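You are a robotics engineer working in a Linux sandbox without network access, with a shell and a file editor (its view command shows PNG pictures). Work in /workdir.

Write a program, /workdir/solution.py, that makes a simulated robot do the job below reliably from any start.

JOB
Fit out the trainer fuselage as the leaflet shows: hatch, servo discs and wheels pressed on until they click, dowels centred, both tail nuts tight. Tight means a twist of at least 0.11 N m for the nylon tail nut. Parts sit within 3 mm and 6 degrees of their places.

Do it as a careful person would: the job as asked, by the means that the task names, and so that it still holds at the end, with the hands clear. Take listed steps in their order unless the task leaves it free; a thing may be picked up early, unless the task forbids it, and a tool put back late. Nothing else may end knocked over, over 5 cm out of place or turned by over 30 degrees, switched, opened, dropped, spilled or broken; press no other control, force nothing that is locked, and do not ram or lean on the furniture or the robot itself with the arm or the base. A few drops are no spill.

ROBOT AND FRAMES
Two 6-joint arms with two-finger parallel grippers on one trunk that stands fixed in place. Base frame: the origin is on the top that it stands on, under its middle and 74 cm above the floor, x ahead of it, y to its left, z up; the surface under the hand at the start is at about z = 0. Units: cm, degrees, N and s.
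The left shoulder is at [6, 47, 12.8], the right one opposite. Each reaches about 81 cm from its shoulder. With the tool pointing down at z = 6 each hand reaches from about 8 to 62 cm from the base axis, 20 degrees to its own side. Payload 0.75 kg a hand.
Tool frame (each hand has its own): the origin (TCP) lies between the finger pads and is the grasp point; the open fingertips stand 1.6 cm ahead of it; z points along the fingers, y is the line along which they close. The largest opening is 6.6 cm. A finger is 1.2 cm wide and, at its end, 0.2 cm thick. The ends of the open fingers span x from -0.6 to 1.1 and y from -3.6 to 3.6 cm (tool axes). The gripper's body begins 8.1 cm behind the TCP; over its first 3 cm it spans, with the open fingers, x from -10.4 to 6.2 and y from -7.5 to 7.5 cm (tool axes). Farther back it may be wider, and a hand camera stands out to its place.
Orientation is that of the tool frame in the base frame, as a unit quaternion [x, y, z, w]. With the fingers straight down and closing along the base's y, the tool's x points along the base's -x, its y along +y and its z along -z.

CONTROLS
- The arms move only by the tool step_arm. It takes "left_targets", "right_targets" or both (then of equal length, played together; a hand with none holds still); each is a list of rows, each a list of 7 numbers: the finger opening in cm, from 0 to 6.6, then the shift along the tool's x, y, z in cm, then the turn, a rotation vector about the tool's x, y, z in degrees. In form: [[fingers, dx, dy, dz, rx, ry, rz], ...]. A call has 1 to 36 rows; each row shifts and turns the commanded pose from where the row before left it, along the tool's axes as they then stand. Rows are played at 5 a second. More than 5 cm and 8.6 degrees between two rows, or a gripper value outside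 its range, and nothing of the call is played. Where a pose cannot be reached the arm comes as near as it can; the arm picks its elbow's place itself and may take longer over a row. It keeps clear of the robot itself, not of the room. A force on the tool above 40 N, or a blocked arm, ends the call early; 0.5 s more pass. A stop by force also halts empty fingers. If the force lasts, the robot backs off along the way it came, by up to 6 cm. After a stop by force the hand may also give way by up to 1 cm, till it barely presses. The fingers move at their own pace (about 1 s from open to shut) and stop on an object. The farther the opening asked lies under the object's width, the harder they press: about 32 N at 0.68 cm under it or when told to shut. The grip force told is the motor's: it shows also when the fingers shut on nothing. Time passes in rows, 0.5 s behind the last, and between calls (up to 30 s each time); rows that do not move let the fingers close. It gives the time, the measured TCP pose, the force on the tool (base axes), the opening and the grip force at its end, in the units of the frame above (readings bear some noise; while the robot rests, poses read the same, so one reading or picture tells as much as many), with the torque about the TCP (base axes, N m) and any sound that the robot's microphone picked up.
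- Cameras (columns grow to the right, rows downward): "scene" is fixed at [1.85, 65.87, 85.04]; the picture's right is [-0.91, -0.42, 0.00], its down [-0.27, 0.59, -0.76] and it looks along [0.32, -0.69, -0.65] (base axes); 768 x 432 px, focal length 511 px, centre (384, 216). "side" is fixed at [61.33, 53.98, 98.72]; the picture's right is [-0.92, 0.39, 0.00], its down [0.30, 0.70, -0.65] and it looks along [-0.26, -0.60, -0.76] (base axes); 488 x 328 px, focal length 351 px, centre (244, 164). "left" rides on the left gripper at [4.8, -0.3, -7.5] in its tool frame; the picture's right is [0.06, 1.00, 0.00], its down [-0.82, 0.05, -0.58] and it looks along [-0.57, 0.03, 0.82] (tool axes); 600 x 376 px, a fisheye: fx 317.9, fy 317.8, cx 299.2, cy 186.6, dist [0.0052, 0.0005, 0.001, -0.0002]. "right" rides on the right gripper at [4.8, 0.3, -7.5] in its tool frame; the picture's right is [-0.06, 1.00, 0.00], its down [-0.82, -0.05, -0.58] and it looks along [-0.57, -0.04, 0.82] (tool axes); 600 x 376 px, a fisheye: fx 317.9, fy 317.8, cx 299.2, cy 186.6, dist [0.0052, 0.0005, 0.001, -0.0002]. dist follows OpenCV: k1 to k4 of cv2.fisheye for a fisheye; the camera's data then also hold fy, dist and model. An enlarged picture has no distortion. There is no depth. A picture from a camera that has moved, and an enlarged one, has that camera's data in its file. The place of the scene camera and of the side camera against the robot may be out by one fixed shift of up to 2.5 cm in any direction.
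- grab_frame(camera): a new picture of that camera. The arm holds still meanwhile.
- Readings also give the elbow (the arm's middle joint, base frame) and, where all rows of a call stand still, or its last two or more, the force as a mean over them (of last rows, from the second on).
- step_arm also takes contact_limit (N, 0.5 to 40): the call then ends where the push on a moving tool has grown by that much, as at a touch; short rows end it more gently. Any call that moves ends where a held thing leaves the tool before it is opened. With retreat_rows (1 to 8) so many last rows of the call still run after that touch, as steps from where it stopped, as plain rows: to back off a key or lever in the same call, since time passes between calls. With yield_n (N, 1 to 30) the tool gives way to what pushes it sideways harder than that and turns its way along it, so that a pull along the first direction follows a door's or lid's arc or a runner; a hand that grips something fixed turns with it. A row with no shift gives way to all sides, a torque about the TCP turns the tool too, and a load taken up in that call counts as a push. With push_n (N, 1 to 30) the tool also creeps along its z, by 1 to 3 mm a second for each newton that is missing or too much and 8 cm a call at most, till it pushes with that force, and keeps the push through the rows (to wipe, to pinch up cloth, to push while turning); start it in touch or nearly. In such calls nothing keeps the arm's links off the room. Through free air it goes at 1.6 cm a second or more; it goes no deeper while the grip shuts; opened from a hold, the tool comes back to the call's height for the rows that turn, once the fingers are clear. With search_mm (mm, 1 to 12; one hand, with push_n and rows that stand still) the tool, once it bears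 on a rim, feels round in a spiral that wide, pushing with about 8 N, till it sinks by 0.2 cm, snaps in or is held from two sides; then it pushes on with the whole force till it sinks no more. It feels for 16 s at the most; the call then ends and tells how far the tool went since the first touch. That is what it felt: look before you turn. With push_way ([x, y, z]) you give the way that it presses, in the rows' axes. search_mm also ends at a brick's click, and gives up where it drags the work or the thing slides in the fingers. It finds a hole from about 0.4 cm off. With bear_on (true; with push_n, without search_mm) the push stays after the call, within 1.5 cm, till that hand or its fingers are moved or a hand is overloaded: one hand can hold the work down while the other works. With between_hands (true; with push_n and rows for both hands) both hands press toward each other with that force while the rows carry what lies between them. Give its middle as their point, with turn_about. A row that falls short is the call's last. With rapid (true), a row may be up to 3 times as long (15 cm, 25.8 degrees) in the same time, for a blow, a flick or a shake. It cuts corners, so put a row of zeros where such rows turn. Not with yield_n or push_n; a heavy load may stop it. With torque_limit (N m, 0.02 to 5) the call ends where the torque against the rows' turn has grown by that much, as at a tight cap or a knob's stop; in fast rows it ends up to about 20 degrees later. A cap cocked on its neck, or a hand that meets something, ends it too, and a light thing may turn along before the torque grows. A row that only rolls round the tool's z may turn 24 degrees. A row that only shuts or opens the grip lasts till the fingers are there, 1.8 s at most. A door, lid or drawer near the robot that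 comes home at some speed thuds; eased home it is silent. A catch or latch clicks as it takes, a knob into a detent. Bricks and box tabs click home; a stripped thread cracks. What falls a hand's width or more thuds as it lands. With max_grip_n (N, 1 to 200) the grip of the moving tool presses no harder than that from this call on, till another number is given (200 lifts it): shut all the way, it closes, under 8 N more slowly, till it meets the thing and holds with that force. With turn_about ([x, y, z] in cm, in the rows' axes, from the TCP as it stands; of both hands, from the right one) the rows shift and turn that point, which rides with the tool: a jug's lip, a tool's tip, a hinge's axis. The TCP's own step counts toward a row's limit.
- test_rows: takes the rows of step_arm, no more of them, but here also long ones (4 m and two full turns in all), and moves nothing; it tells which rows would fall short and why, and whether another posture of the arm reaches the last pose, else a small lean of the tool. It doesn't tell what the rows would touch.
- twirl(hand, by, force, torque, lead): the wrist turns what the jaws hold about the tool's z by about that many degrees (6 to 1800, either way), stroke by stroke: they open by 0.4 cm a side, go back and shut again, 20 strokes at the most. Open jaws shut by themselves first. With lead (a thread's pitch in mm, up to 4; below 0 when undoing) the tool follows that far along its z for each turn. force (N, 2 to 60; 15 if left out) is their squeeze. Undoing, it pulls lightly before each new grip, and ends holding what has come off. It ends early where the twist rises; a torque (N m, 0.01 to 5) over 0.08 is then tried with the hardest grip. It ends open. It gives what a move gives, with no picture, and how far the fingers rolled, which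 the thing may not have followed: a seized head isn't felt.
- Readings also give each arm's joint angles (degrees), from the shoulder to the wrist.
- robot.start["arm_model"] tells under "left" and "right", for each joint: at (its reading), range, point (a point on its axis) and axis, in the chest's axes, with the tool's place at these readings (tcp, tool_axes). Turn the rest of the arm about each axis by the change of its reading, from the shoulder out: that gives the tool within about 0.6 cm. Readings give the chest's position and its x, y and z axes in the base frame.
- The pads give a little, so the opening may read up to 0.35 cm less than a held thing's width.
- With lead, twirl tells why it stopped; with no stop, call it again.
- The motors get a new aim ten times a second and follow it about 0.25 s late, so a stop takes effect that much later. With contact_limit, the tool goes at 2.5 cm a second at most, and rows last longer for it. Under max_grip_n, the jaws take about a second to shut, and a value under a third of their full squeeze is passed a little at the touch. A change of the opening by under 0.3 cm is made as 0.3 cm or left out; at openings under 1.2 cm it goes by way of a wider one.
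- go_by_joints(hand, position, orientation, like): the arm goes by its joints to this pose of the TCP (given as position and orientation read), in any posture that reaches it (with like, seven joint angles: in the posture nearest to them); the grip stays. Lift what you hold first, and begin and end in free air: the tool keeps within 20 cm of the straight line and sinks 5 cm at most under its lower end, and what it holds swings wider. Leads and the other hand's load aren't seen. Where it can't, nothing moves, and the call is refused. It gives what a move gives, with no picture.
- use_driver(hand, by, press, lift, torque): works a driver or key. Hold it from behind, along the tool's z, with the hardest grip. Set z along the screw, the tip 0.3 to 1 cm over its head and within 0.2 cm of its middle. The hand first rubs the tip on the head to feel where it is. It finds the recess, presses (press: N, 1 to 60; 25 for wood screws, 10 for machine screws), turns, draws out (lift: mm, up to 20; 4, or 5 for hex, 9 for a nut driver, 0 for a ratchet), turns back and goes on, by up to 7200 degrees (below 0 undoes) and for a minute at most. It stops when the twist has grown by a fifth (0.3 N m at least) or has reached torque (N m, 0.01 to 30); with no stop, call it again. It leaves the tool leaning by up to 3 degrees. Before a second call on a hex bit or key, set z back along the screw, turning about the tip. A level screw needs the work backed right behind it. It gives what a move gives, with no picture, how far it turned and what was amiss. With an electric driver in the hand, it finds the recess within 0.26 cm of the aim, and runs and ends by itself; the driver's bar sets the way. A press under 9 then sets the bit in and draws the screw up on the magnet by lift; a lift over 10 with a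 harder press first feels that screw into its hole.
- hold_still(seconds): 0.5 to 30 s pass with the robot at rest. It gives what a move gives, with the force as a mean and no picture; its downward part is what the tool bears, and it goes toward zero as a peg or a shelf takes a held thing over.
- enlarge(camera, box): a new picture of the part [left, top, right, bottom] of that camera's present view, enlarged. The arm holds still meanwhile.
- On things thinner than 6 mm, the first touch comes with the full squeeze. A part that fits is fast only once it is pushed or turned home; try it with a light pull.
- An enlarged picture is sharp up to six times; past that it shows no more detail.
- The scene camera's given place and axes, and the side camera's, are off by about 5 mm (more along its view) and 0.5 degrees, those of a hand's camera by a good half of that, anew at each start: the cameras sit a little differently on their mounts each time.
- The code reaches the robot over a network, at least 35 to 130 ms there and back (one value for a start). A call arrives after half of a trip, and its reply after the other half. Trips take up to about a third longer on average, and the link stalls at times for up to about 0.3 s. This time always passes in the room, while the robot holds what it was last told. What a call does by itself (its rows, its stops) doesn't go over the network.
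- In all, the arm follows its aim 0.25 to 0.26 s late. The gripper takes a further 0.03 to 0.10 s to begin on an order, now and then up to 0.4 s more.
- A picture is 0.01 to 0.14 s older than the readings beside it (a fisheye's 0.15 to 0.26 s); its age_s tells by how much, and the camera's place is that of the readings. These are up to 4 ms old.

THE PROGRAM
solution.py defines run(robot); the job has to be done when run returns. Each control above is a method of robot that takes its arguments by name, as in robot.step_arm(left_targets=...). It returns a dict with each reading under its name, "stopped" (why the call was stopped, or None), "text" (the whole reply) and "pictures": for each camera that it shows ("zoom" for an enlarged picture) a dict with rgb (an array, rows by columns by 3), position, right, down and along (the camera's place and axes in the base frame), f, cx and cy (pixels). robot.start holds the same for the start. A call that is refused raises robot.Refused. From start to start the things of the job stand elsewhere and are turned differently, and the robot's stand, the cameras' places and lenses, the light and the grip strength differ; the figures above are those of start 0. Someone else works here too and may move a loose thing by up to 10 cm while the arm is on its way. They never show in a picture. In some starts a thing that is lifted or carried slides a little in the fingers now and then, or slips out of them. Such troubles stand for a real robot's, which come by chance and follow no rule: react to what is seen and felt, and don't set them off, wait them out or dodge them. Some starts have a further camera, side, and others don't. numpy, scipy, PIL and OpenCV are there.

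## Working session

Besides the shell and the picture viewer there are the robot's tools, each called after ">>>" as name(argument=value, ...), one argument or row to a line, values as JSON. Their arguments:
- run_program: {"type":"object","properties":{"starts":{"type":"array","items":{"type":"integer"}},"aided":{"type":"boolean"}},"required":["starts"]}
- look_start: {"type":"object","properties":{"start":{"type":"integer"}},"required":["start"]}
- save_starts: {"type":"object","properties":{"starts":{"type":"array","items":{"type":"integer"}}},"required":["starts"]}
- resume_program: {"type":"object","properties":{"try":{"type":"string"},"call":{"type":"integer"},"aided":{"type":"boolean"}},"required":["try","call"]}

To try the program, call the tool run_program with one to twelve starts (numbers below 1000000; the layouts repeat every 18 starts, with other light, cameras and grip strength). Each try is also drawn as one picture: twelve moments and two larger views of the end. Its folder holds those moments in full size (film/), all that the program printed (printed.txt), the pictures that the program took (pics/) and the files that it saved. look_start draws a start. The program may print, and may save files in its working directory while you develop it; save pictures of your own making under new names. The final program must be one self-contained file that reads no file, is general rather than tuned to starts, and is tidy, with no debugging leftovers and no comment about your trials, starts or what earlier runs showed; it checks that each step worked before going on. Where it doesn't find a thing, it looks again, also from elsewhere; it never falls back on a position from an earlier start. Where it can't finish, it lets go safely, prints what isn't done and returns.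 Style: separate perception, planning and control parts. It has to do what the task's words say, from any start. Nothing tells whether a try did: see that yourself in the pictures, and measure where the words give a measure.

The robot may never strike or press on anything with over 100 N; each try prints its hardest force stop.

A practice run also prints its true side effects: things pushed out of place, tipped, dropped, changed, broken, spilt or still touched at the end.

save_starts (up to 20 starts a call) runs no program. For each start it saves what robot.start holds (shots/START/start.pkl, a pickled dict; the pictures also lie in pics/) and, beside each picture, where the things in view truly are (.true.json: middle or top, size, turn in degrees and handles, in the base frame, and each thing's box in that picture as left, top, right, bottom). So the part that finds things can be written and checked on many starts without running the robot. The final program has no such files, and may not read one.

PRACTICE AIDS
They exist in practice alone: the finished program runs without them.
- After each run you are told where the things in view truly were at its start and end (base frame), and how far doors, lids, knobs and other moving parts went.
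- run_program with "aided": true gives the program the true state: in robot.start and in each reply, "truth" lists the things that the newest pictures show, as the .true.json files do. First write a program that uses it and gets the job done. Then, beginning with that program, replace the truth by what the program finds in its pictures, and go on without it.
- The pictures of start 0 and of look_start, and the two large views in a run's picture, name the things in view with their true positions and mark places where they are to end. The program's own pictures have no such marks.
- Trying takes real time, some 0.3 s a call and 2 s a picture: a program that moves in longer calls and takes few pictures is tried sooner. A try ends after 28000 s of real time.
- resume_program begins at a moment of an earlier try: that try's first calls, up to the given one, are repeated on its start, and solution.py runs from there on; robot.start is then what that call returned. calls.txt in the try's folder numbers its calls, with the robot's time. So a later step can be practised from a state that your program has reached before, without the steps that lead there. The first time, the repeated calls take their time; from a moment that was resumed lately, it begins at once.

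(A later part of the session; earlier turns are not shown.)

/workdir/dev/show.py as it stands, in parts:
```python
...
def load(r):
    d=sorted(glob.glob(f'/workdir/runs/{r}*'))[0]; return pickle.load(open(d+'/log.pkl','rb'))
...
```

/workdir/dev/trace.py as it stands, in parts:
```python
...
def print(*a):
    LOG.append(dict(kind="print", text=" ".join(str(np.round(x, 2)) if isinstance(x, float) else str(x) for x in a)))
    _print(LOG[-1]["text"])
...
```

```bash
cd /workdir && cat src/10_geometry.py src/15_arm.py src/20_solids.py src/30_shapes.py src/32_parts.py
```

```text
import copy
import itertools

import cv2
import numpy as np
from scipy import ndimage
from scipy.spatial import ConvexHull
from scipy.spatial.transform import Rotation

# ======================================================================================================
# GEOMETRY  (centimetres and degrees; a pose is a 4 x 4 matrix)
# ======================================================================================================
UP = np.array([0.0, 0.0, 1.0])
RANDOM = np.random.default_rng(1)


def pose(position=(0, 0, 0), turn=None):
    matrix = np.eye(4)
    matrix[:3, 3] = position
    if turn is not None:
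        matrix[:3, :3] = turn
    return matrix


def shift(x=0.0, y=0.0, z=0.0):
    return pose((x, y, z))


def spin(axis, degrees):
    """A turn about "x", "y", "z" or a unit vector."""
    axis = np.eye(3)["xyz".index(axis)] if isinstance(axis, str) else np.asarray(axis, float)
    return pose(turn=turn_matrix(axis * np.radians(degrees)))


def turn_matrix(vector):
    return cv2.Rodrigues(np.asarray(vector, float))[0]


def turn_vector(matrix):
    return Rotation.from_matrix(matrix[:3, :3]).as_rotvec()


def inverse(matrix):
    return pose(-matrix[:3, :3].T @ matrix[:3, 3], matrix[:3, :3].T)


def apply(matrix, points):
    return np.asarray(points, float) @ matrix[:3, :3].T + matrix[:3, 3]


def unit(vector):
    vector = np.asarray(vector, float)
    return vector / np.maximum(np.linalg.norm(vector, axis=-1, keepdims=True), 1e-12)


def angle_between(first, second):
    return np.degrees(np.linalg.norm(turn_vector(inverse(first) @ second)))


def heading(matrix):
    return np.degrees(np.arctan2(matrix[1, 0], matrix[0, 0]))


def lean(matrix):
    return np.degrees(np.arccos(np.clip(matrix[2, 2], -1, 1)))


def wrap(degrees, period=360.0):
    return (degrees + period / 2) % period - period / 2


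def blend(first, second, share):
    turn = first[:3, :3] @ turn_matrix(share * turn_vector(inverse(first) @ second))
    return pose(first[:3, 3] + share * (second[:3, 3] - first[:3, 3]), turn)


def twist_pose(twist):
    """The small motion [shift, turn in radians] as a pose."""
    return pose(twist[:3], turn_matrix(twist[3:]))


def pose_twist(matrix):
    return np.r_[matrix[:3, 3], turn_vector(matrix)]


def adjoint(matrix):
    """Carries a twist from a frame into the frame in which that one has this pose."""
    turn, (x, y, z) = matrix[:3, :3], matrix[:3, 3]
    result = np.kron(np.eye(2), turn)
    result[:3, 3:] = np.array([[0, -z, y], [z, 0, -x], [-y, x, 0]]) @ turn
    return result


def doubt(shifts, turns, frame=None):
    """Covariance of a twist with these deviations (cm, degrees) along and about the axes of a frame."""
    spread = np.r_[np.broadcast_to(shifts, 3), np.radians(np.broadcast_to(turns, 3))]
    root = np.diag(spread) if frame is None else adjoint(frame) * spread
    return root @ root.T


def carried(covariance, frame):
    return adjoint(frame) @ covariance @ adjoint(frame).T



# ======================================================================================================
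# KINEMATICS
# ======================================================================================================
class Kinematics:
    """Waist, shoulder, elbow and a roll-pitch-roll wrist, with the lengths and limits of the robot's arm model."""

    def __init__(self, start, side):
        model, joints = start["arm_model"][side], [0, 1, 3, 4, 5, 6]
        points = np.array(model["point"])
        upper = points[3] - points[1]
        self.shoulder = points[1] + [0, 0, start["chest position"][2]]
        self.lengths = np.linalg.norm([upper, points[5] - points[3], model["tcp"] - points[5]], axis=1)
        self.bend = np.degrees(np.arctan2(np.cross(UP, upper) @ model["axis"][1], upper[2])) - model["at"][1]
        self.limits = np.array(model["range"])[joints]

    def frames(self, joints):
        """The frames of the six joints, then the tool's."""
        upper = self.lengths[0] * np.array([np.sin(np.radians(self.bend)), 0, np.cos(np.radians(self.bend))])
        links = [self.shoulder, 0 * UP, upper, self.lengths[1] * UP, 0 * UP, 0 * UP]
        frames = [np.eye(4)]
        for link, axis, angle in zip(links, "zyyzyz", joints):
            frames.append(frames[-1] @ pose(link) @ spin(axis, angle))
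        return frames[1:] + [frames[-1] @ shift(z=self.lengths[2])]

    def tool(self, joints):
        return self.frames(joints)[-1]

    def twists(self, joints):
        """The motion of the tool, as a twist in the base frame, for one degree of each joint (columns)."""
        axes = [(frame[:3, 3], frame[:3, "xyz".index(axis)]) for frame, axis in zip(self.frames(joints), "zyyzyz")]
        return np.radians([np.r_[np.cross(point, axis), axis] for point, axis in axes]).T

    def solve(self, tools):
        """Joint angles for tool poses, with the elbow up and the wrist bent down; NaN where they are too far."""
        upper, fore, hand = self.lengths
        x, y, z = np.moveaxis(tools[..., :3, 3] - hand * tools[..., :3, 2] - self.shoulder, -1, 0)
        waist, distance = np.arctan2(y, x), np.sqrt(x * x + y * y + z * z)
        with np.errstate(invalid="ignore"):
            fold = np.arccos((distance ** 2 - upper ** 2 - fore ** 2) / (2 * upper * fore))
        raised = np.arctan2(np.hypot(x, y), z) - np.arctan2(fore * np.sin(fold), upper + fore * np.cos(fold))
        c, s, cp, sp = np.cos(waist), np.sin(waist), np.cos(raised + fold), np.sin(raised + fold)
        forearm = np.moveaxis(np.array([[c * cp, s * cp, -sp], [-s, c, 0 * c], [c * sp, s * sp, cp]]), (0, 1), (-2, -1))
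        w = forearm @ tools[..., :3, :3]
        wrist = np.arctan2(w[..., 1, 2], w[..., 0, 2]), np.arccos(w[..., 2, 2].clip(-1, 1)), np.arctan2(w[..., 2, 1], -w[..., 2, 0])
        return np.degrees(np.stack([waist, raised, fold, *wrist], axis=-1)) + [0, -self.bend, self.bend, 0, 0, 0]

    @staticmethod
    def sweep(first, second):
        """Roughly how many centimetres the hand travels between two sets of joint angles."""
        return np.linalg.norm((second - first) * [0.85, 0.85, 0.7, 0.35, 0.35, 0.2])

    def slack(self, joints):
        """Degrees left to the nearest joint limit, stretched elbow or straight wrist; below zero out of reach."""
        low = np.maximum(self.limits[:, 0], [-110, -180, self.bend + 12, -110, 14, -180])
        high = np.minimum(self.limits[:, 1], [110, 180, 165, 110, 180, 180])
        return np.nan_to_num(np.minimum(joints - low, high - joints).min(-1), nan=-90)

# ======================================================================================================
# SHAPES: everything is a union of convex solids
# ======================================================================================================
COLOURS = {
    "mat": (90, 108, 100), "red": (170, 48, 44), "white": (215, 217, 217), "ply": (185, 165, 126),
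    "brown": (82, 58, 42), "black": (36, 37, 38), "foam": (46, 46, 54), "navy": (24, 28, 66),
    "blue": (48, 76, 146), "yellow": (200, 158, 40), "slate": (66, 71, 76), "rack": (94, 106, 122),
    "cream": (218, 217, 202), "beech": (134, 102, 70), "brass": (140, 122, 80), "lining": (176, 174, 168),
    "steel": (150, 152, 156), "hole": (70, 70, 70),
}
COLOUR_NAMES = list(COLOURS)
LOG_COLOURS = np.log(np.array(list(COLOURS.values())) + 20.0)
CHANGEABLE = np.array([name in ("steel", "brass", "hole") for name in COLOUR_NAMES])
DULL = np.array([name in ("steel", "hole", "lining", "slate") for name in COLOUR_NAMES])


class Solid:
    """The convex hull of points. `faces` gives other colours by outward direction; a solid that is not `traced`
    hides what lies behind it but its own outline is not looked for."""

    def __init__(self, points, colour, faces=(), traced=True):
        self.points = np.asarray(points, float)
        self.colour, self.faces, self.traced = colour, faces, traced
        self.planes = None

    def prepare(self):
        if self.planes is not None:
            return self
        hull = ConvexHull(self.points)
        _, first, face = np.unique(np.round(hull.equations, 5) + 0.0, axis=0, return_index=True, return_inverse=True)
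        self.planes, face = hull.equations[first], face.ravel()
        facet, corner = np.nonzero(face[:, None] < face[hull.neighbors])
        self.ends = np.c_[hull.simplices[facet, (corner + 1) % 3], hull.simplices[facet, (corner + 2) % 3]]
        self.sides = np.c_[face[facet], face[hull.neighbors[facet, corner]]]
        normals = self.planes[:, :3]
        self.sharp = np.sum(normals[self.sides[:, 0]] * normals[self.sides[:, 1]], axis=1) < 0.6
        self.paint = np.full(len(normals), COLOUR_NAMES.index(self.colour))
        for direction, colour in self.faces:
            self.paint[normals @ direction > 0.9] = COLOUR_NAMES.index(colour)
        self.centre = (self.points.min(0) + self.points.max(0)) / 2
        self.radius = np.linalg.norm(self.points - self.centre, axis=1).max()
        return self

    def moved(self, matrix, traced=None):
        other = copy.copy(self.prepare())
        other.points, other.centre = apply(matrix, self.points), apply(matrix, self.centre)
        normals = self.planes[:, :3] @ matrix[:3, :3].T
        other.planes = np.c_[normals, self.planes[:, 3] - normals @ matrix[:3, 3]]
        other.traced = self.traced if traced is None else self.traced and traced
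        return other


def placed(solids, matrix, traced=None):
    return [solid.moved(matrix, traced) for solid in solids]


def span(size):
    return (-size / 2, size / 2) if np.isscalar(size) else size


def box(x, y, z, colour, rounding=0.0, **more):
    """Each extent is a pair of bounds, or a width about zero."""
    low, high = np.sort([span(x), span(y), span(z)], axis=1).T
    signs = np.array(list(itertools.product((-1, 1), repeat=3)))
    corners = np.where(signs < 0, low + rounding, high - rounding)
    if rounding:
        octant = unit([p for p in itertools.product(range(5), repeat=3) if sum(p) == 4])
        corners = (corners[:, None] + rounding * signs[:, None] * octant).reshape(-1, 3)
    return Solid(corners, colour, **more)


def prism(outline, axis, bounds, colour, **more):
    return Solid([np.insert(np.array(p, float), "xyz".index(axis), b) for b in span(bounds) for p in outline], colour, **more)


def turned(profile, axis, centre, colour, sides=24, **more):
    """A turned solid from (radius, place along the axis) pairs; `centre` holds the two other coordinates."""
    angles = np.arange(sides) * 2 * np.pi / sides
    ring = np.c_[np.cos(angles), np.sin(angles)]
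    points = [np.insert(ring * radius + centre, "xyz".index(axis), at, axis=1) for radius, at in profile]
    return Solid(np.vstack(points), colour, **more)


def rod(radius, axis, centre, bounds, colour, **more):
    return turned([(radius, at) for at in span(bounds)], axis, centre, colour, **more)


def cast(solids, rays):
    """Depth, colour index and normal of what rays from the origin meet first."""
    depth, paint, normal = np.full(len(rays), np.inf), np.zeros(len(rays), int), np.zeros((len(rays), 3))
    directions = unit(rays)
    for solid in solids:
        reach = solid.centre @ solid.centre - solid.radius ** 2
        near = np.nonzero(directions @ solid.centre > np.sqrt(reach))[0] if reach > 0 else np.arange(len(rays))
        if not len(near):
            continue
        slope = rays[near] @ solid.planes[:, :3].T
        slope[slope == 0] = 1e-12
        crossing = -solid.planes[:, 3] / slope
        entries = np.where(slope < 0, crossing, -np.inf)
        face = entries.argmax(1)
        entry = entries[np.arange(len(near)), face]
        hit = (entry < np.where(slope > 0, crossing, np.inf).min(1)) & (entry > 0) & (entry < depth[near])
        depth[near[hit]], paint[near[hit]] = entry[hit], solid.paint[face[hit]]
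        normal[near[hit]] = solid.planes[face[hit], :3]
    return depth, paint, normal


# The fuselage's frame: origin on the table under the firewall, x towards the nose, y to the aircraft's left.
RIM, TRAY, BAY_FLOOR, TAIL_SEAT = 13.0, 11.4, 8.2, 13.2
POCKETS = ((-16.0, 1.55, 2.65), (-21.0, 1.45, 2.3), (-25.5, 1.05, 2.05), (-29.9, 1.05, 2.05), (-34.3, 1.05, 2.05))
DOWEL_HOLES, DOWEL_HEIGHT = (-13.4, -37.6), 12.1
STUD_X, STUD_Y, STUD_TOP = -55.35, 3.25, 15.45
AXLE_X, AXLE_Z, COLLAR_Y, AXLE_END = -9.5, 4.0, 8.8, 11.0
END_WALL, BACK_WALL, TAPE_LINE = -76.5, -30.5, 26.0


def fuselage_shape():
    tray = dict(z=(TRAY - 0.5, TRAY), colour="brown", faces=[(UP, "ply")])
    solids = [box(x, 7.2, (6, RIM), "ply") for x in ((-0.5, 0), (-12.5, -12), (-39, -38.5))]
    front = -12.5
    for x, half_length, half_width in POCKETS:
        solids.append(box((x + half_length, front), 7.2, **tray))
        front = x - half_length
        solids += [box((front, x + half_length), (side * half_width, side * 3.6), **tray) for side in (1, -1)]
    solids += [
        box((-38.5, front), 7.2, **tray),
        box((-23.5, -12.5), 7.2, (6, 9.9), "foam", traced=False),
        box((-38.5, -23.5), 7.2, (6, 6.4), "foam", traced=False),
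        box((-12, -0.5), 7.2, (6, BAY_FLOOR), "ply"),
        box((-2.5, -2.0), 4.3, (BAY_FLOOR, 8.9), "black"),
        box((-11.7, -11.2), 4.3, (BAY_FLOOR, 8.9), "black"),
        Solid([(x, side * y, z) for x, y, heights in ((-39, 4, (6, RIM)), (-59.3, 0.9, (11, 12.92)))
               for side in (1, -1) for z in heights], "red"),
        box((STUD_X - 3, STUD_X + 3), 9.04, (12.92, TAIL_SEAT), "ply"),
        box((-45.5, -1.5), 11.0, (0, 1), "brown"),
        rod(1.4, "z", (2.2, 0), (9, 14.4), "steel", sides=12, traced=False),
        box((0, 5.7), 3.6, (8, 11), "steel", traced=False),
        turned([(1.8, 5.7), (1.7, 6.85), (1.2, 8), (0.1, 9.2)], "x", (0, 10), "red", sides=16),
        prism([(-12.5, 10), (-6, 9), (6, 9), (12.5, 10), (6, 11), (-6, 11)], "x", (6.0, 6.8), "black", traced=False),
    ]
    for x in (-4.0, -32.5):
        solids.append(box((x - 0.75, x + 0.75), 8.0, (1, 6), "brown"))
        solids += [box((x - 0.75, x + 0.75), (side * 4.02, side * 5.2), (1, 8.5), "brown") for side in (1, -1)]
    for side in (1, -1):
        outward = np.array([0, side, 0])
        leg = (AXLE_X - 1.1, AXLE_X + 1.1)
        solids += [
            box((-39, 0), (side * 3.6, side * 4.01), (6, RIM), "ply", faces=[(outward, "white"), (-outward, "lining")]),
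            box((-39, 0), (side * 4.0, side * 4.015), (8.72, 10.62), "red"),
            box((-39, 0), (side * 4.0, side * 4.015), (7.88, 8.32), "navy"),
            box((-5.23, -2.0), (side * 2.12, side * 2.63), (BAY_FLOOR, 8.9), "black"),
            box((-11.7, -8.46), (side * 2.12, side * 2.63), (BAY_FLOOR, 8.9), "black"),
            turned([(0.2, TAIL_SEAT), (0.2, STUD_TOP - 0.15), (0.11, STUD_TOP)], "z", (STUD_X, side * STUD_Y), "steel", sides=12),
            prism([(side * 3.5, 6.1), (side * 8.5, 5.13), (side * 8.5, 4.83), (side * 3.5, 5.8)], "x", leg, "steel"),
            box(leg, (side * 8.2, side * 8.5), (3.0, 5.13), "steel"),
            rod(0.5, "y", (AXLE_X, AXLE_Z), (side * 8.5, side * COLLAR_Y), "steel", sides=16),
            turned([(0.19, side * COLLAR_Y), (0.19, side * (AXLE_END - 0.2)), (0.1, side * AXLE_END)], "y", (AXLE_X, AXLE_Z),
                   "steel", sides=12),
        ]
        solids += [rod(0.35, "y", (x, DOWEL_HEIGHT), (side * 3.595, side * 4.015), "hole") for x in DOWEL_HOLES]
    return solids


def bench_shape():
    """The table, the walls, the leaflets' stands and the other kit beyond the tape."""
    easel = [(-12.9, 0), (-12.9, 9.5), (-25.6, 38.2), (BACK_WALL, 38.2), (BACK_WALL, 0)]
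    return [
        box((-90, 90), (-50, 70), (-9, 0), "mat"), box((-99, END_WALL), (-50, 90), (0, 120), "lining"),
        box((-90, 90), (-50, BACK_WALL), (0, 120), "lining"), prism(easel, "x", (-58.6, -16.2), "white"),
        prism(easel, "x", (35, 80), "white"), box((TAPE_LINE + 2.5, 80), (-14, 22), (0, 4), "beech"),
        box((34, 80), (-14, 22), (0, 9), "black")]


class Kind:
    """A sort of thing. Its frame lies under its middle, x forward; it looks the same after `period` degrees about z.
    `mark` is the colour by which it is first noticed; `stand` is what it is laid out on, at the height `raised`."""

    def __init__(self, name, solids, mark, period=360, stand=(), raised=0.0):
        self.name, self.solids, self.mark, self.period = name, solids, COLOUR_NAMES.index(mark), period
        self.stand, self.rests = stand, [shift(z=raised)]
        self.points = np.vstack([solid.points for solid in solids])
        self.centre = (self.points.min(0) + self.points.max(0)) / 2
        self.radius = np.linalg.norm(self.points - self.centre, axis=1).max()
        self.marked_area = max(ConvexHull(solid.points[:, :2]).volume for solid in solids if solid.colour == mark)


def mirrored(outline):
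    return [(x, side * y) for x, y in outline for side in (1, -1)]


def bore(radius, centre, top):
    return rod(radius, "z", centre, (top - 0.1, top + 0.004), "hole", sides=16)


SHAFT_Y, SHAFT_TOP, FLANGE = 1.0, 4.2, 2.62
WHEEL_RADIUS, WHEEL_HALF_WIDTH, DOWEL_HALF_LENGTH = 2.75, 0.87, 5.8
TYRE = [(WHEEL_RADIUS - 0.6 + 0.6 * np.cos(a), WHEEL_HALF_WIDTH * np.sin(a)) for a in np.radians(np.arange(-90, 91, 22.5))]

FUSELAGE = Kind("fuselage", fuselage_shape(), "red")
TANK = Kind("tank", [
    box(8.6, 4, (0, 3.8), "cream", 0.6), rod(0.87, "x", (0, 2.38), (4.3, 4.8), "black"),
    prism([(2.41, 0), (1.01, 0.8), (1.01, -0.8)], "z", (3.7, 3.804), "red"),
    *[rod(0.16, "x", (y, 2.35), (4.3, 5.6), "brass", sides=8) for y in (0.4, -0.4)]], "cream")
HATCH = Kind("hatch", [
    box(12.4, 8, (0.48, 0.96), "red", 0.18), box(3.4, 1.6, (0.7, 2.2), "white", 0.26),
    box(10.8, 6.9, (0, 0.48), "ply", traced=False)], "red", 180)
PACK = Kind("battery pack", [box(3, 5.2, (0, 2.8), "yellow", 0.37)], "yellow", 180)
RECEIVER = Kind("receiver", [box(2.8, 4.5, (0, 1.8), "slate", 0.18), box(2.2, 3.8, (1.7, 1.82), "white")], "white", 180)
SERVO = Kind("servo", [
    box(2, 4, (0, 3.6), "blue", 0.15), box(1.9, 5.4, (FLANGE, 2.83), "blue"), rod(0.8, "z", (0, SHAFT_Y), (3.5, 3.8), "blue"),
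    turned([(0.26, 3.8), (0.26, 4.12), (0.2, SHAFT_TOP)], "z", (0, SHAFT_Y), "brass", sides=12)], "blue")
DISC = Kind("servo disc", [
    turned([(1.16, 0.38), (1.2, 0.42), (1.2, 0.8), (1.16, 0.84)], "z", (0, 0), "white", sides=32),
    rod(0.6, "z", (0, 0), (0, 0.38), "white"), turned([(0.3, 0.84), (0.24, 0.92)], "z", (0, 0), "steel", sides=16)], "white", 0)
DOWEL = Kind("dowel", [
    turned([(0.22, -DOWEL_HALF_LENGTH), (0.3, -5.68), (0.3, 5.68), (0.22, DOWEL_HALF_LENGTH)], "y", (0, 0), "beech", sides=12)],
    "beech", 180, [box(2, (side * 3, side * 4.1), (-1.9, -0.1), "rack") for side in (1, -1)] + [box(3.3, 8.2, (-1.9, -1.6), "rack")], 1.9)
TAILPLANE = Kind("tailplane", [
    prism(mirrored([(4.3, 0), (2.1, 12), (0.9, 13), (-2.5, 13), (-3.3, 12.2)]), "z", (0, 0.6), "white"),
    *[box((-3.2, 2.0), (side * 8.6, side * 11.4), (0.5, 0.604), "red") for side in (1, -1)],
    *[bore(0.26, (0, side * STUD_Y), 0.6) for side in (1, -1)]], "white", 360, [box(4, 16, (-1.8, 0), "rack")], 1.8)
FIN = Kind("fin", [
    box(4, 9, (0, 0.4), "brown", faces=[(UP, "ply")]),
    prism([(4.0, 0.4), (-0.2, 10.4), (-1.2, 11.2), (-3.6, 11.2), (-4.4, 10), (-3.8, 0.4)], "y", 0.52, "red"),
    box((-3.9, 0.5), 0.53, (6.78, 8.2), "white"), *[bore(0.26, (0, side * STUD_Y), 0.4) for side in (1, -1)]], "red")
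NUT = Kind("tail nut", [rod(0.9, "z", (0, 0), (0, 1.1), "black"), bore(0.24, (0, 0), 1.1)], "black", 0)
WHEEL = Kind("wheel", [
    turned(TYRE, "y", (0, 0), "black"), rod(1.48, "y", (0, 0), 1.75, "lining"), rod(0.25, "y", (0, 0), 1.76, "hole", sides=12)],
    "black", 180, [box(4.2, 2.9, (-3.05, -2.15), "rack"), box(8.6, 3.7, (-3.05, -2.75), "rack")], 3.05)


def finger_shape(opening):
    """Both fingers in the tool's frame."""
    root = [(-1.93, 0.49, -3.2), (1.73, 0.28, -3.2), (-2.1, 2.3, -3.2), (1.78, 2.36, -3.2)]
    tip = [(x, y, 1.6) for x in (-0.14, 0.87) for y in (-0.016, 0.15)]
    bulge = [(-2.57, 0.67, -5), (-2.57, 2.7, -5), (2.62, 0.8, -4.45), (2.62, 2.63, -4.45), (2.8, 0.8, -5.2), (2.8, 2.7, -5.2)]
    bulge += [(x, y, -8) for x in (-2, 2) for y in (0.45, 2.7)]
    return [Solid([(x, side * (y + opening / 2), z) for x, y, z in points], "black")
            for side in (1, -1) for points in (root + tip, root + bulge)]


def gripper_shape():
    """The gripper behind the fingers: rail, camera and its stalk, motor, the block on its back, and the wrist."""
    rail = prism([(-1.9, -8), (1.9, -8), (-3, -10.4), (2.8, -10.4)], "y", 15, "black")
    extents = [((2.8, 6.2), 2.8, (-9.7, -7.2)), ((-4, 1.5), 3.6, (-17, -10)), ((-11, -4), 5.6, (-14, -9.7)), (8, 8, (-24, -14))]
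    return [rail] + [box(*extent, "black") for extent in extents]
```

```bash
cd /workdir && cat src/50_room.py src/52_grips.py src/54_plan.py
```

```text
# ======================================================================================================
# PLANNING: room to move
# ======================================================================================================
def skin(solids, spacing, margin=0.0):
    """Balls (x, y, z, radius) spread over the surface of solids."""
    points = []
    for solid in solids:
        for corners in solid.points[ConvexHull(solid.points).simplices]:
            n = int(1.5 * np.linalg.norm(corners - np.roll(corners, 1, 0), axis=1).max() / spacing) + 1
            points.append(np.array([(i, j, n - i - j) for i in range(n + 1) for j in range(n + 1 - i)]) @ corners / n)
    points = np.vstack(points)
    points = points[np.argsort(-np.linalg.norm(points - points.mean(0), axis=1))]
    points = points[np.unique(np.floor(points / spacing), axis=0, return_index=True)[1]]
    return np.c_[points, np.full(len(points), margin)]


def moved_balls(matrix, balls):
    return np.c_[apply(matrix, balls[:, :3]), balls[:, 3]]


FINGER_BALLS = np.vstack([skin(finger_shape(0)[:1], 0.55), skin(finger_shape(0)[1:2], 1.2)])
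FINGER_BALLS[:, 3] = 0.03 * (1.6 - FINGER_BALLS[:, 2])
BODY_BALLS = skin(gripper_shape(), 1.5, 0.4)


def hand_balls(opening):
    finger = FINGER_BALLS + [0, opening / 2, 0, 0]
    return np.vstack([finger, finger * [1, -1, 1, 1]])


def arm_balls(links):
    """The upper arm and the forearm, from the frames of the joints."""
    shoulder, elbow, wrist = links[[1, 2, 4], :3, 3]
    knuckle = shoulder + links[1, :3, 2] * (links[1, :3, 2] @ (elbow - shoulder))
    housing = [point + side * links[1, :3, 1] for point in (knuckle, elbow) for side in (2, -2)]
    return np.c_[np.vstack([np.linspace(shoulder, knuckle, 7)[3:], housing, np.linspace(elbow, wrist, 8)]), np.full(16, 4.2)]


class Room:
    """Solids to keep clear of."""

    def __init__(self, solids):
        self.solids = [solid.prepare() for solid in solids]
        self.low = np.array([solid.points.min(0) for solid in self.solids])
        self.high = np.array([solid.points.max(0) for solid in self.solids])

    def gap(self, balls, most):
        """The least distance between balls and solids, as far as it is less than `most`."""
        points, radii = balls[:, :3], balls[:, 3]
        low, high = (points - radii[:, None]).min(0), (points + radii[:, None]).max(0)
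        apart = np.linalg.norm(np.maximum(np.maximum(self.low - high, low - self.high), 0), axis=1)
        for index in np.argsort(apart):
            if apart[index] >= max(most, 1e-6):
                break
            beyond = np.maximum(self.low[index] - points, points - self.high[index])
            boxed = np.maximum(beyond, 0)
            boxed = np.sqrt(np.einsum("ij,ij->i", boxed, boxed))
            near = np.nonzero(boxed - radii < max(most, 1e-6))[0]
            if len(near):
                planes = self.solids[index].planes
                distance = (points[near] @ planes[:, :3].T + planes[:, 3]).max(1)
                most = min(most, (np.where(boxed[near] > 0, np.maximum(distance, boxed[near]), distance) - radii[near]).min())
        return most

    def hand_gap(self, tool, opening, most):
        return self.gap(moved_balls(tool, BODY_BALLS), self.gap(moved_balls(tool, hand_balls(opening)), most))


# ======================================================================================================
# PLANNING: how parts are held and where they go
# ======================================================================================================
MAX_OPENING = 6.6


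class Grip:
    """A pose of the tool in a part's frame. The fingertips go `depth` past the point; they close along the part's y
    turned by `yaw`, and the tool is tilted about that line. `cost` tells how much less sure the hold is."""

    def __init__(self, point, yaw, tilt, width, depth=0.0, cost=0.0, slant=0.0):
        self.tool = pose(point) @ spin("z", yaw) @ spin("x", slant) @ spin("y", 180 - tilt) @ shift(-0.3, 0, depth - 1.6)
        self.width, self.cost = width, cost + (tilt / 45) ** 2
        self.open, self.loose = min(MAX_OPENING, width + 1.6), min(MAX_OPENING, max(width + 0.7, 1.3))


def upright_grips(point, yaw, width, steepest=45, cost=0.0):
    """Grips from above, either way round, with the lowest corner of the fingertips at the point's height."""
    return [Grip(point + 0.5 * abs(np.sin(np.radians(tilt))) * UP, yaw + turn, tilt, width, cost=cost)
            for turn in (0, 180) for tilt in np.arange(-steepest, steepest + 1, 7.5)]


def tailplane_grips():
    return [Grip((x, side * y, 0.3), yaw, tilt, width, 0.75 + 0.05 * abs(slant), cost + abs(slant) / 5, slant)
            for x, y, width, cost in ((-0.32, 9.5, 5.95, 0), (-0.45, 11, 5.7, 0.5)) for side in (1, -1) for yaw in (90, 270)
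            for tilt in (-30, -15, 0, 15, 30) for slant in (-14, -7, 0, 7, 14)]


GRIPS = {
    TANK: upright_grips((0, 0, 2.4), 0, 4.0),
    HATCH: upright_grips((0, 0, 1.15), 0, 1.6) + upright_grips((0, 0, 1.15), 90, 3.4, 37.5, 0.3),
    PACK: upright_grips((0, 0, 1.9), 90, 3.0),
    RECEIVER: upright_grips((0, 0, 1.0), 90, 2.8),
    SERVO: upright_grips((0, 0, 2.75), 90, 2.0),
    DISC: upright_grips((0, 0, 0.15), 0, 2.4, 30),
    DOWEL: [Grip((0, 5.2, 0), 270, tilt, 0.6, 0.5) for tilt in range(0, 61, 10)],
    TAILPLANE: tailplane_grips(),
    FIN: upright_grips((-0.5, 0, 4.0), 0, 0.52) + [Grip((0, side * 3.7, 0.2), 180 + side * 90 + turn, tilt * (1 - turn / 90), 4.0, 0, 1)
                                                   for side in (1, -1) for turn in (0, 180) for tilt in (30, 40, 50)],
    NUT: [Grip((0, 0, 0.25 + 0.5 * abs(np.sin(np.radians(tilt)))), 0, tilt, 1.8) for tilt in range(-40, 41, 5)],
    WHEEL: [Grip((0, 0, 0), 90, tilt, 2 * WHEEL_RADIUS, 1.0) for tilt in range(-30, 31, 4)],
}


def likenesses(kind):
    """The turns after which a part is as it was."""
    if kind in (DOWEL, WHEEL):
        return np.array([spin("z", flip) @ spin("y", roll) for flip in (0, 180) for roll in range(-75, 76, 5 if kind is WHEEL else 75)])
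    return np.array([spin("z", turn) for turn in range(0, 360, kind.period or 15)])


class Gate:
    """A narrow place that a part enters when it is `before` short of its seat. It finds its way in if its `points`
    come within `capture` of their places; with a `pivot` it can only be swung about that."""

    def __init__(self, before, capture, points=((0, 0, 0),), pivot=None):
        self.before, self.capture, self.points, self.pivot = before, capture, np.array(points, float), pivot


class Seat:
    """A part's place. It goes in along `way` through its gates, is in the open from `clear` before it, and may have
    to be pressed till it clicks."""

    def __init__(self, name, kind, position, gates, clear, way=-UP, clicks=False):
        self.name, self.kind, self.pose, self.way = name, kind, pose(position), np.array(way, float)
        self.gates, self.depth, self.clear, self.clicks = gates, gates[0].before, clear, clicks

    def before(self, distance):
        return pose(-distance * self.way)


def ends(x, y):
    return (x, y, 0), (-x, -y, 0)


SERVO_SEAT, DOWEL_TIP = TRAY - FLANGE, [(0, -DOWEL_HALF_LENGTH, 0)]
SEATS = [
    Seat("tank", TANK, (-6.85, 0, BAY_FLOOR), [Gate(0.7, 0.3, ends(4, 0))], 5.8),
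    Seat("hatch", HATCH, (-6.25, 0, RIM - 0.48), [Gate(0.48, 0.15, ends(5, 0))], 2.5, clicks=True),
    Seat("battery pack", PACK, (POCKETS[0][0], 0, 9.6), [Gate(1.8, 0.2, ends(0, 2.5))], 4.3),
    Seat("receiver", RECEIVER, (POCKETS[1][0], 0, 10.6), [Gate(0.8, 0.13, ends(0, 2))], 3.3),
    *[Seat(f"servo {n}", SERVO, (POCKETS[n + 1][0], 0, SERVO_SEAT), [Gate(FLANGE, 0.13, ends(0, 2))], 5.0) for n in (1, 2, 3)],
    *[Seat(f"servo disc {n}", DISC, (POCKETS[n + 1][0], SHAFT_Y, SERVO_SEAT + 3.8), [Gate(0.4, 0.1)], 2.0, clicks=True)
      for n in (1, 2, 3)],
    *[Seat(f"{name} dowel", DOWEL, (x, 0, DOWEL_HEIGHT),
           [Gate(DOWEL_HALF_LENGTH + 4, 0.11, DOWEL_TIP), Gate(DOWEL_HALF_LENGTH - 3.6, 0.11, DOWEL_TIP, (0, 1.6, 0))], 11.5, (0, -1, 0))
      for name, x in zip(("front", "rear"), DOWEL_HOLES)],
    Seat("tailplane", TAILPLANE, (STUD_X, 0, TAIL_SEAT), [Gate(STUD_TOP - TAIL_SEAT, 0.13, ends(0, STUD_Y))], 3.8),
    Seat("fin", FIN, (STUD_X, 0, TAIL_SEAT + 0.6), [Gate(STUD_TOP - TAIL_SEAT - 0.6, 0.13, ends(0, STUD_Y))], 3.2),
    *[Seat(f"{name} tail nut", NUT, (STUD_X, side * STUD_Y, TAIL_SEAT + 1), [Gate(STUD_TOP - TAIL_SEAT - 1, 0.11)], 2.8)
      for name, side in zip(SIDES, (1, -1))],
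    *[Seat(f"{name} wheel", WHEEL, (AXLE_X, side * (COLLAR_Y + WHEEL_HALF_WIDTH), AXLE_Z),
           [Gate(AXLE_END - COLLAR_Y, 0.13, [(0, -side * WHEEL_HALF_WIDTH, 0)])], 3.0, (0, -side, 0), clicks=True)
      for name, side in zip(SIDES, (1, -1))],
]


class Aims:
    """Small offsets at which a gate may truly lie; each try that fails makes those near it less likely."""

    def __init__(self, seat, gate, count=300):
        self.way, self.gate, entry = seat.way, gate, seat.before(gate.before) @ seat.pose
        self.points, across = apply(entry, gate.points), 1 - np.abs(seat.way)
        if gate.pivot is None:
            centre, spread = self.points.mean(0), np.r_[0.11 * across, np.radians(0.9) * seat.way * (len(self.points) > 1)]
        else:
            centre, spread = apply(entry, gate.pivot), np.r_[0, 0, 0, np.radians(1.2) * across]
        twists = np.vstack([np.zeros(6), RANDOM.normal(size=(count, 6)) * spread])
        self.offsets = [pose(centre) @ twist_pose(twist) @ pose(-centre) for twist in twists]
        self.places, self.chances = np.array([apply(offset, self.points) for offset in self.offsets]), np.ones(count + 1)

    def reach(self, places):
        apart = np.linalg.norm(np.cross(self.places - places[..., None, :, :], self.way), axis=-1).max(-1)
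        return 1 / (1 + (apart / self.gate.capture) ** 4)

    def best(self):
        return self.offsets[np.argmax(self.reach(self.places) @ self.chances) if self.chances.min() < 1 else 0]

    def rule_out(self, offset):
        self.chances *= 1 - 0.85 * self.reach(apply(offset, self.points))


# ======================================================================================================
# PLANNING: grasps, views and routes
# ======================================================================================================
PARKED = {"left": np.array([0, -28, 104, 0, 100, 0.0]), "right": np.array([15, -28, 104, 0, 100, 0.0])}
SKINS = {kind: skin(kind.solids, 0.4 + kind.radius / 15) for kind in KIT}


class Trouble(Exception):
    """Something did not go as planned."""


class Plan:
    """A hand and a grip, with the poses that the part is deemed to have where it lies and where it goes."""

    def __init__(self, cost, side, grip, thing, lying, seat, seated):
        self.cost, self.side, self.grip = cost, side, grip
        self.thing, self.lying, self.seat, self.seated = thing, lying, seat, seated

    def pick(self, back=0.0):
        return self.lying @ self.grip.tool @ shift(z=-back)


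def approach_distance(kind, grip):
    """How far the tool has to draw back for its fingertips to be well clear of the part."""
    points = apply(inverse(grip.tool), SKINS[kind][:, :3])
    return 1.6 - points[np.abs(points[:, 0]) < 2, 2].min() + 2.5


class Planner:
    def __init__(self, calibration, scene):
        self.calibration, self.scene = calibration, scene

    def room(self, without=None, more=(), table=0.0):
        """Everything in the way, with the robot's mast and the feet of its arms; the table may be deemed lower."""
        robot = [rod(5.8, "z", (0, 0), (0, 9), "black", sides=12), rod(2.6, "z", (0, 0), (0, 110), "black", sides=8)]
        robot += [rod(radius, "z", arm.shoulder[:2], (0, top), "black", sides=12)
                  for arm in self.calibration.arms.values() for radius, top in ((11, 2.5), (7.5, 15))]
        return Room(placed(BENCH[:1], shift(z=table)) + BENCH[1:] + FUSELAGE.solids + self.scene.solids(without) + list(more)
                    + placed(robot, inverse(self.calibration.fuselage)))

    def slack(self, side, tools):
        """Degrees left to the joints' limits; the elbow's nearness to the end wall counts as such a limit."""
        arm, joints = self.calibration.arms[side], self.calibration.joints(side, tools)
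        way, raised = np.radians(joints[..., 0] - heading(self.calibration.fuselage)), np.radians(joints[..., 1])
        reach = np.minimum(*[(30 * np.sin(raised) + ahead * np.cos(raised)) * np.cos(way) for ahead in (0, 6)])
        room = apply(inverse(self.calibration.fuselage), arm.shoulder)[0] + reach - 2 * np.abs(np.sin(way)) - 4.2 - END_WALL
        return np.fmin(arm.slack(joints), 3 + 8 * (room - 0.3))

    def costs(self, room, stations, openings, least):
        """For each hand the cost of each row of tool poses, by their nearness to joint limits and to things."""
        slack = {side: self.slack(side, stations).min(-1) for side in SIDES}
        gaps = np.full(len(stations), -1.0)
        for index in np.nonzero(np.maximum(*slack.values()) > 3)[0]:
            gaps[index] = 1.0
            for tool in stations[index]:
                if gaps[index] > least:
                    gaps[index] = room.hand_gap(tool, openings[index], gaps[index])
        tightness = np.where(gaps > least, 3 * (1 - gaps) ** 3, np.inf)
        return {side: tightness + np.where(s > 3, (np.maximum(28 - s, 0) / 11) ** 2, np.inf) for side, s in slack.items()}

    def grip_costs(self, kind, where, room, stations, opening, least):
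        """For each hand and grip, the cost and the best of the poses that the part may be deemed to have."""
        poses, grips = where @ likenesses(kind), GRIPS[kind]
        tools = np.array([stations(like @ grip.tool, grip) for grip in grips for like in poses])
        costs = self.costs(room, tools, np.repeat([opening(grip) for grip in grips], len(poses)), least)
        steep = np.degrees(np.arccos(np.clip(-tools[:, 0, 2, 2], -1, 1))) / 90
        costs = {side: (cost + steep ** 2).reshape(len(grips), -1) for side, cost in costs.items()}
        return {side: (cost.min(1), poses[cost.argmin(1)]) for side, cost in costs.items()}

    def pick_costs(self, thing):
        backs = {grip: approach_distance(thing.kind, grip) for grip in GRIPS[thing.kind]}
        stations = lambda tool, grip: [tool, tool @ shift(z=-1.5), tool @ shift(z=-backs[grip]), shift(z=3) @ tool]
        return self.grip_costs(thing.kind, thing.pose, self.room(thing, table=-0.8), stations, lambda grip: grip.open, 0.1)

    def seat_costs(self, seat):
        stations = lambda tool, grip: [tool, seat.before(seat.depth) @ tool, seat.before(seat.clear) @ tool, tool @ shift(z=-4)]
        return self.grip_costs(seat.kind, seat.pose, self.room(table=-0.8), stations, lambda grip: grip.loose, -0.12)

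    @staticmethod
    def join(thing, picks, seat, seats):
        """The best way to take a thing to a seat with one grip."""
        plans = [Plan(picks[side][0][n] + seats[side][0][n] + grip.cost, side, grip, thing, picks[side][1][n], seat, seats[side][1][n])
                 for side in SIDES for n, grip in enumerate(GRIPS[thing.kind])]
        return min(plans, key=lambda plan: plan.cost)

    def choose(self, things, seat):
        """The best plan for one of these things; it may take the thing to a spot on the table for a new grip first."""
        seats, picks = self.seat_costs(seat), {thing: self.pick_costs(thing) for thing in things}
        best = min((self.join(thing, picks[thing], seat, seats) for thing in things), key=lambda plan: plan.cost)
        if best.cost > 9 and not seat.kind.stand:
            thing, least = min(things, key=lambda t: min(cost.min() for cost, _ in picks[t].values())), best.cost - 3
            for spot in self.free_spots(thing, 30):
                first = self.join(thing, picks[thing], spot, self.seat_costs(spot))
                if first.cost < least:
                    there = Thing(thing.kind, spot.pose)
                    total = first.cost + self.join(there, self.pick_costs(there), seat, seats).cost
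                    if total < least:
                        best, least = first, total
        if not np.isfinite(best.cost):
            raise Trouble("no grip reaches both the part and its place")
        return best

    def free_spots(self, thing, count):
        room, spots = self.room(thing, table=-9), []
        for x, y, turn in RANDOM.uniform((-35, 12, -70), (10, 30, 70), (10 * count, 3)):
            spot = Seat(None, thing.kind, (x, y, 0), [Gate(0, 1)], 2.5)
            spot.pose = spot.pose @ spin("z", turn)
            if len(spots) < count and room.gap(moved_balls(spot.pose, SKINS[thing.kind]), 3) >= 3:
                spots.append(spot)
        return spots

    def view(self, point, distance, sides=SIDES):
        """A hand and a tool pose whose camera looks down on a point."""
        room, options = self.room(), []
        for side in sides:
            outward = point - apply(inverse(self.calibration.fuselage), self.calibration.arms[side].shoulder)
            for swing, tilt, share in itertools.product((0, -45, 45, -90, 90), range(-10, 51, 10), (1, 0.8)):
                turn = spin("z", np.degrees(np.arctan2(outward[1], outward[0])) + swing) @ spin("y", 180 - tilt)
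                tool = pose(point) @ turn @ shift(-4.8, 0, 7.5 - share * distance)
                slack = self.slack(side, tool)
                if slack > 5:
                    options.append(((tilt / 30) ** 2 + abs(swing) / 90 + 4 * (1 - share) + 5 / slack, side, tool))
        for _, side, tool in sorted(options, key=lambda option: option[0]):
            if self.gap(room, side, self.calibration.joints(side, tool), hand_balls(MAX_OPENING), 2.5) >= 2.5:
                return side, tool
        raise Trouble("no view of that place")

    def gap(self, room, side, joints, balls, most):
        links = self.calibration.links(side, joints)
        most = room.gap(moved_balls(links[-1], balls), most)
        return room.gap(arm_balls(links), room.gap(moved_balls(links[-1], BODY_BALLS), most))

    def route(self, side, start, goal, balls, without=None):
        """Joint readings from start to goal by up to two corners; the margin to things grows from both ends."""
        room, arm = self.room(without), self.calibration.arms[side]
        ends = [(joints, self.gap(room, side, joints, balls, 3)) for joints in (start, goal)]

        def free(first, last, margin):
            count = int(arm.sweep(first, last) / 1.2) + 2
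            for joints in np.linspace(first, last, count)[np.argsort(np.arange(count) * 0.618 % 1)]:
                wanted = min(margin, *(gap - 0.15 + 0.08 * margin * arm.sweep(joints, end) for end, gap in ends))
                if self.gap(room, side, joints, balls, wanted) < wanted - 1e-6:
                    return False
            return True

        def corners(end, margin):
            moves = [np.array([0, -lift, fold * lift, 0, (1 - fold) * lift * level, 0])
                     for lift in (5, 10, 17, 25, 35) for fold, level in ((0, 0), (0.5, 0), (0, 1))]
            moves += list(RANDOM.normal((0, -12, 0, 0, 0, 0), (9, 8, 12, 8, 12, 12), (60, 6)))
            found = (end + move for move in moves if arm.slack(end + move) > min(3, arm.slack(end)) and free(end, end + move, margin))
            return [end] + list(itertools.islice(found, 12))

        for margin in (2.5, 1.5, 0.8, 0.3):
            if free(start, goal, margin):
                return [start, goal]
            pairs = itertools.product(corners(start, margin), corners(goal, margin))
            for first, last in sorted(pairs, key=lambda p: arm.sweep(start, p[0]) + arm.sweep(*p) + arm.sweep(p[1], goal)):
                if free(first, last, margin):
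                    return [start, first, last, goal]
        raise Trouble("no free route")
```

```bash
cd /workdir && cat dev/show.py && python - <<'E'
import pickle,numpy as np
np.set_printoptions(precision=2,suppress=True,linewidth=200)
L=pickle.load(open('runs/023_start3/log.pkl','rb'))
i0=[i for i,l in enumerate(L) if l['kind']=='print' and l['text'].startswith('9 12')][0]
for l in L[i0:]:
    if l['kind']=='print': print(l['text'])
    if l['kind']=='play':
        r=l['reply']; print('  ',l['n'],l['ok'],r['t'],r['stopped'],r['right_gripper_width'],r['right_finger_force'],l['joints'][5].round(1),l['tool'][:3,3],r['right_moment'])
E
```

```text
exec(open('/workdir/dev/common.py').read())
KN={k.name:k for k in [FUSELAGE,*KIT]}
def load(r):
    d=sorted(glob.glob(f'/workdir/runs/{r}*'))[0]; return pickle.load(open(d+'/log.pkl','rb'))
def pic(L,n):
    s=[l for l in L if l['kind']=='sight'][n]; return Picture({**s['data'],'rgb':cv2.imdecode(s['data']['rgb'],1)})
def overlay(L,n,gamma=0.8):
    p=pic(L,n); s=[l for l in L if l['kind']=='sight'][n]; img=(255*(p.rgb/255.)**gamma).astype(np.uint8)
    for l in L:
        if l['kind']=='fit' and l['sight']==n:
            sol=KN[l['name']].solids if l['name'] in KN else finger_shape(s['opening'])
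            img=draw(p,placed(sol,l['pose']),img=img,count=300,col=(255,0,255) if l['name']!='fuselage' else (0,255,0))
    img=np.ascontiguousarray(img[::-1,::-1]); cv2.putText(img,str(n),(5,20),0,.7,(255,255,0),2); return img
def text(L,a=0,b=9999):
    for i,l in enumerate(L):
        if not a<=i<b: continue
        by='/'.join(l.get('by','').split('/')[-3:])
        if l['kind']=='play':
            r=l['reply']; s=l['side']; T=l['tool']
            print(i,f"t{r['t']} {s[0]} {by} n{l['n']}",l['options'] or '','tip',apply(T,[.3,0,1.6]),'lag',l['joints']-l['aim'],''.join('-+'[int(w>0)] for w in l['ways']),'F',np.array(r[s+'_force']),f"o{r[s+'_gripper_width']}",r['stopped'] or '',r.get('heard') or '')
        elif l['kind']=='fit':
            d=inverse(l['guess'])@l['pose']; c=KN[l['name']].centre if l['name'] in KN and l['name']!='fuselage' else inverse(l['guess'])[:3,:]@[0,0,12,1]
            print(i,f"  fit s{l['sight']} {l['name']} q{l['quality']:.2f} n{l['count']} s{l['surprise']:.1f} d",apply(d,c)-c,np.degrees(turn_vector(d)))
        elif l['kind']=='checkpoint': print(i,'==',l['name'],'call',l['call'])
        elif l['kind']=='call': print(i,l['name'],l['args'],l['reply']['text'][:l['reply']['text'].find('t: ')][:400],l['reply'].get('heard'))
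        elif l['kind']=='homed': print(i,'  homed',l['miss'])
        elif l['kind']=='print': print(i,'>>',l['text'][:200])
if __name__=='__main__':
    L=load(sys.argv[1])
    if len(sys.argv)>2 and sys.argv[2]=='p': 
        ns=list(map(int,sys.argv[3:])); sheet([overlay(L,n) for n in ns],'/workdir/v/a.png',3 if len(ns)!=4 else 2,1 if len(ns)<=6 else .8,rot=False)
    else: text(L,*map(int,sys.argv[2:]))
9 12 11.5 tq -0.2 [-6.9, -5.4, 4.6] (15.0, -4.0) 
   20 True 258.8 None 2.83 0.5 -58.6 [-54.82   2.64  16.48] [-0.04, 0.09, -0.07]
   1 True 260.4 None 1.63 11.6 -58.7 [-54.68   3.16  16.42] [-0.05, 0.15, -0.1]
   20 True 265.3 None 1.63 11.2 89.9 [-56.18   3.1   16.36] [0.08, 0.1, 0.22]
   1 True 266.3 None 2.83 0.0 90.0 [-56.     2.63  16.36] [-0.06, 0.08, 0.11]
10 12 11.2 tq -0.22 [-8.9, -3.3, 5.2] (15.0, -138.0) 
   20 True 271.4 None 2.83 0.2 -58.2 [-54.53   2.6   16.5 ] [0.0, -0.1, -0.1]
   1 True 273.2 None 1.51 11.8 -58.5 [-54.27   3.07  16.44] [0.05, -0.04, -0.07]
   20 False 277.6 stopped in row 17 (right hand): the held thing left the tool; the commanded pose is now the measured one 0.0 24.0 61.6 [-56.58   1.94  16.4 ] [0.06, -0.09, 0.02]
   1 True 278.9 None 2.81 0.1 61.7 [-56.61   2.07  16.41] [-0.02, -0.07, 0.01]
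11 12 24.0 tq -0.02 [0.7, -0.2, -0.6] (15.0, -169.0) 
   20 True 284.3 None 2.81 0.0 -58.2 [-54.94   3.11  16.93] [-0.02, 0.04, -0.07]
   1 True 285.9 None 1.63 10.6 -58.5 [-54.88   3.25  16.97] [-0.01, 0.06, -0.12]
   20 True 290.8 None 1.63 10.3 90.2 [-55.89   3.23  16.92] [-0.08, 0.04, 0.13]
   1 True 291.9 None 2.83 0.1 90.5 [-55.83   3.    16.93] [-0.02, -0.05, 0.11]
12 12 10.3 tq -0.13 [0.5, -1.5, 1.5] (14.9, 39.0) 
   20 True 296.9 None 2.83 0.0 -58.2 [-54.94   3.04  16.89] [-0.02, -0.01, -0.09]
   1 True 298.5 None 1.7 10.8 -58.2 [-54.88   3.24  16.89] [0.01, 0.18, -0.1]
   20 True 303.4 None 1.61 11.8 90.3 [-56.02   3.19  16.77] [0.03, 0.05, 0.12]
   1 True 304.4 None 2.81 0.0 90.7 [-55.94   2.96  16.79] [-0.13, 0.09, 0.1]
13 12 11.8 tq -0.12 [-3.7, -1.2, 3.1] (14.9, -97.0) 
   20 True 309.5 None 2.81 0.2 -58.2 [-54.86   2.94  16.87] [-0.01, -0.05, -0.07]
   1 True 311.1 None 1.7 12.0 -58.3 [-54.84   3.25  16.85] [0.03, 0.15, 0.01]
   20 True 316.0 None 1.61 11.8 90.0 [-56.1    3.16  16.8 ] [-0.04, 0.09, 0.17]
   1 True 317.0 None 2.81 0.1 90.6 [-56.     2.94  16.81] [-0.06, 0.07, 0.13]
14 12 11.8 tq -0.17 [-3.7, -3.3, 2.9] (14.9, 127.0) 
   20 True 322.1 None 2.81 0.1 -58.2 [-54.98   2.88  16.95] [-0.06, -0.01, -0.06]
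   1 True 323.5 None 1.68 17.8 -58.3 [-54.84   3.25  16.88] [0.02, 0.1, -0.09]
   20 True 328.4 None 1.58 18.1 90.2 [-56.1    3.17  16.81] [-0.03, 0.11, 0.18]
   1 True 329.4 None 2.78 0.0 90.6 [-55.96   2.88  16.81] [-0.05, 0.04, 0.08]
15 20 18.1 tq -0.18 [-3.4, -3.4, 4.1] (14.9, -8.0) 
   20 True 334.5 None 2.78 0.0 -58.2 [-54.88   2.84  16.97] [-0.06, 0.08, -0.07]
   1 True 335.9 None 1.68 17.9 -58.5 [-54.63   3.19  16.85] [-0.01, 0.12, -0.06]
   20 False 340.8 stopped in row 20 (right hand): the held thing left the tool; the commanded pose is now the measured one 0.0 24.0 84.7 [-56.84   2.43  16.85] [0.04, 0.1, -0.09]
   1 True 342.1 None 2.81 0.1 84.3 [-56.91   2.5   16.84] [-0.09, 0.0, -0.08]
16 20 24.0 tq 0.09 [-0.1, 0.4, 0.7] (14.8, -75.0) 
   20 True 347.1 None 2.81 0.0 -58.4 [-55.01   3.09  16.7 ] [0.01, 0.05, -0.07]
   1 True 348.3 None 1.61 31.4 -58.6 [-54.96   3.25  16.71] [-0.01, 0.13, -0.09]
   20 False 352.1 stopped in row 14 (right hand): the held thing left the tool; the commanded pose is now the measured one 0.0 24.1 41.0 [-56.28   1.83  16.83] [0.06, 0.01, -0.13]
   1 True 353.4 None 2.81 0.0 40.9 [-56.24   1.78  16.82] [-0.02, 0.07, -0.11]
17 28 24.1 tq 0.13 [-0.6, 0.0, 0.2] (14.8, -76.0) 
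   20 True 359.2 None 2.81 0.1 -58.5 [-54.91   3.13  16.74] [-0.02, 0.06, -0.07]
   1 True 360.4 None 1.58 30.7 -58.4 [-54.85   3.26  16.73] [-0.03, 0.11, -0.01]
   20 False 364.4 stopped in row 14 (right hand): the held thing left the tool; the commanded pose is now the measured one 0.0 24.4 41.1 [-56.22   1.8   16.87] [0.03, 0.01, 0.02]
   1 True 365.6 None 2.81 0.1 41.1 [-56.09   1.83  16.87] [-0.03, -0.07, -0.04]
18 28 24.4 tq -0.02 [-0.1, -0.7, -0.6] (14.8, -74.0) 
   20 True 371.4 None 2.81 0.1 -58.2 [-54.79   3.06  16.78] [-0.1, 0.07, -0.09]
   1 True 372.6 None 1.61 31.1 -58.2 [-54.74   3.22  16.82] [-0.02, 0.08, 0.01]
   20 False 376.3 stopped in row 14 (right hand): the held thing left the tool; the commanded pose is now the measured one 0.0 24.3 36.4 [-55.7    1.73  16.91] [0.01, 0.02, -0.08]
   1 True 377.6 None 2.81 0.0 35.9 [-55.56   1.71  16.92] [0.0, -0.08, -0.08]
19 200 24.3 tq 0.08 [-1.0, -1.5, -1.0] (14.8, -76.0) 
   20 True 383.6 None 2.81 0.1 -58.6 [-54.86   3.02  16.75] [-0.08, 0.06, -0.07]
   1 True 384.6 None 1.58 31.2 -58.9 [-54.83   3.25  16.76] [-0.01, 0.23, 0.03]
   20 False 388.6 stopped in row 14 (right hand): the held thing left the tool; the commanded pose is now the measured one 0.0 24.4 40.9 [-56.12   1.78  16.86] [0.02, 0.05, -0.02]
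   1 True 389.8 None 2.81 0.0 40.8 [-56.12   1.8   16.86] [-0.09, 0.08, -0.04]
20 200 24.4 tq 0.02 [1.1, 1.1, -1.6] (14.8, -73.0) 
   20 True 395.9 None 2.81 0.0 -58.0 [-54.96   3.09  16.79] [-0.04, 0.03, -0.06]
   1 True 397.1 None 1.63 31.0 -58.1 [-54.91   3.25  16.79] [-0.05, 0.06, 0.02]
   20 False 400.9 stopped in row 14 (right hand): the held thing left the tool; the commanded pose is now the measured one 0.0 23.6 41.0 [-56.27   1.82  16.88] [0.04, 0.01, -0.1]
   1 True 402.1 None 2.81 0.1 40.8 [-56.26   1.87  16.87] [-0.02, -0.04, -0.05]
21 200 23.6 tq 0.1 [0.2, 0.3, 0.7] (14.8, -75.0) 
   20 True 408.0 None 2.81 0.0 -58.5 [-54.91   3.03  16.81] [-0.03, -0.08, -0.06]
```

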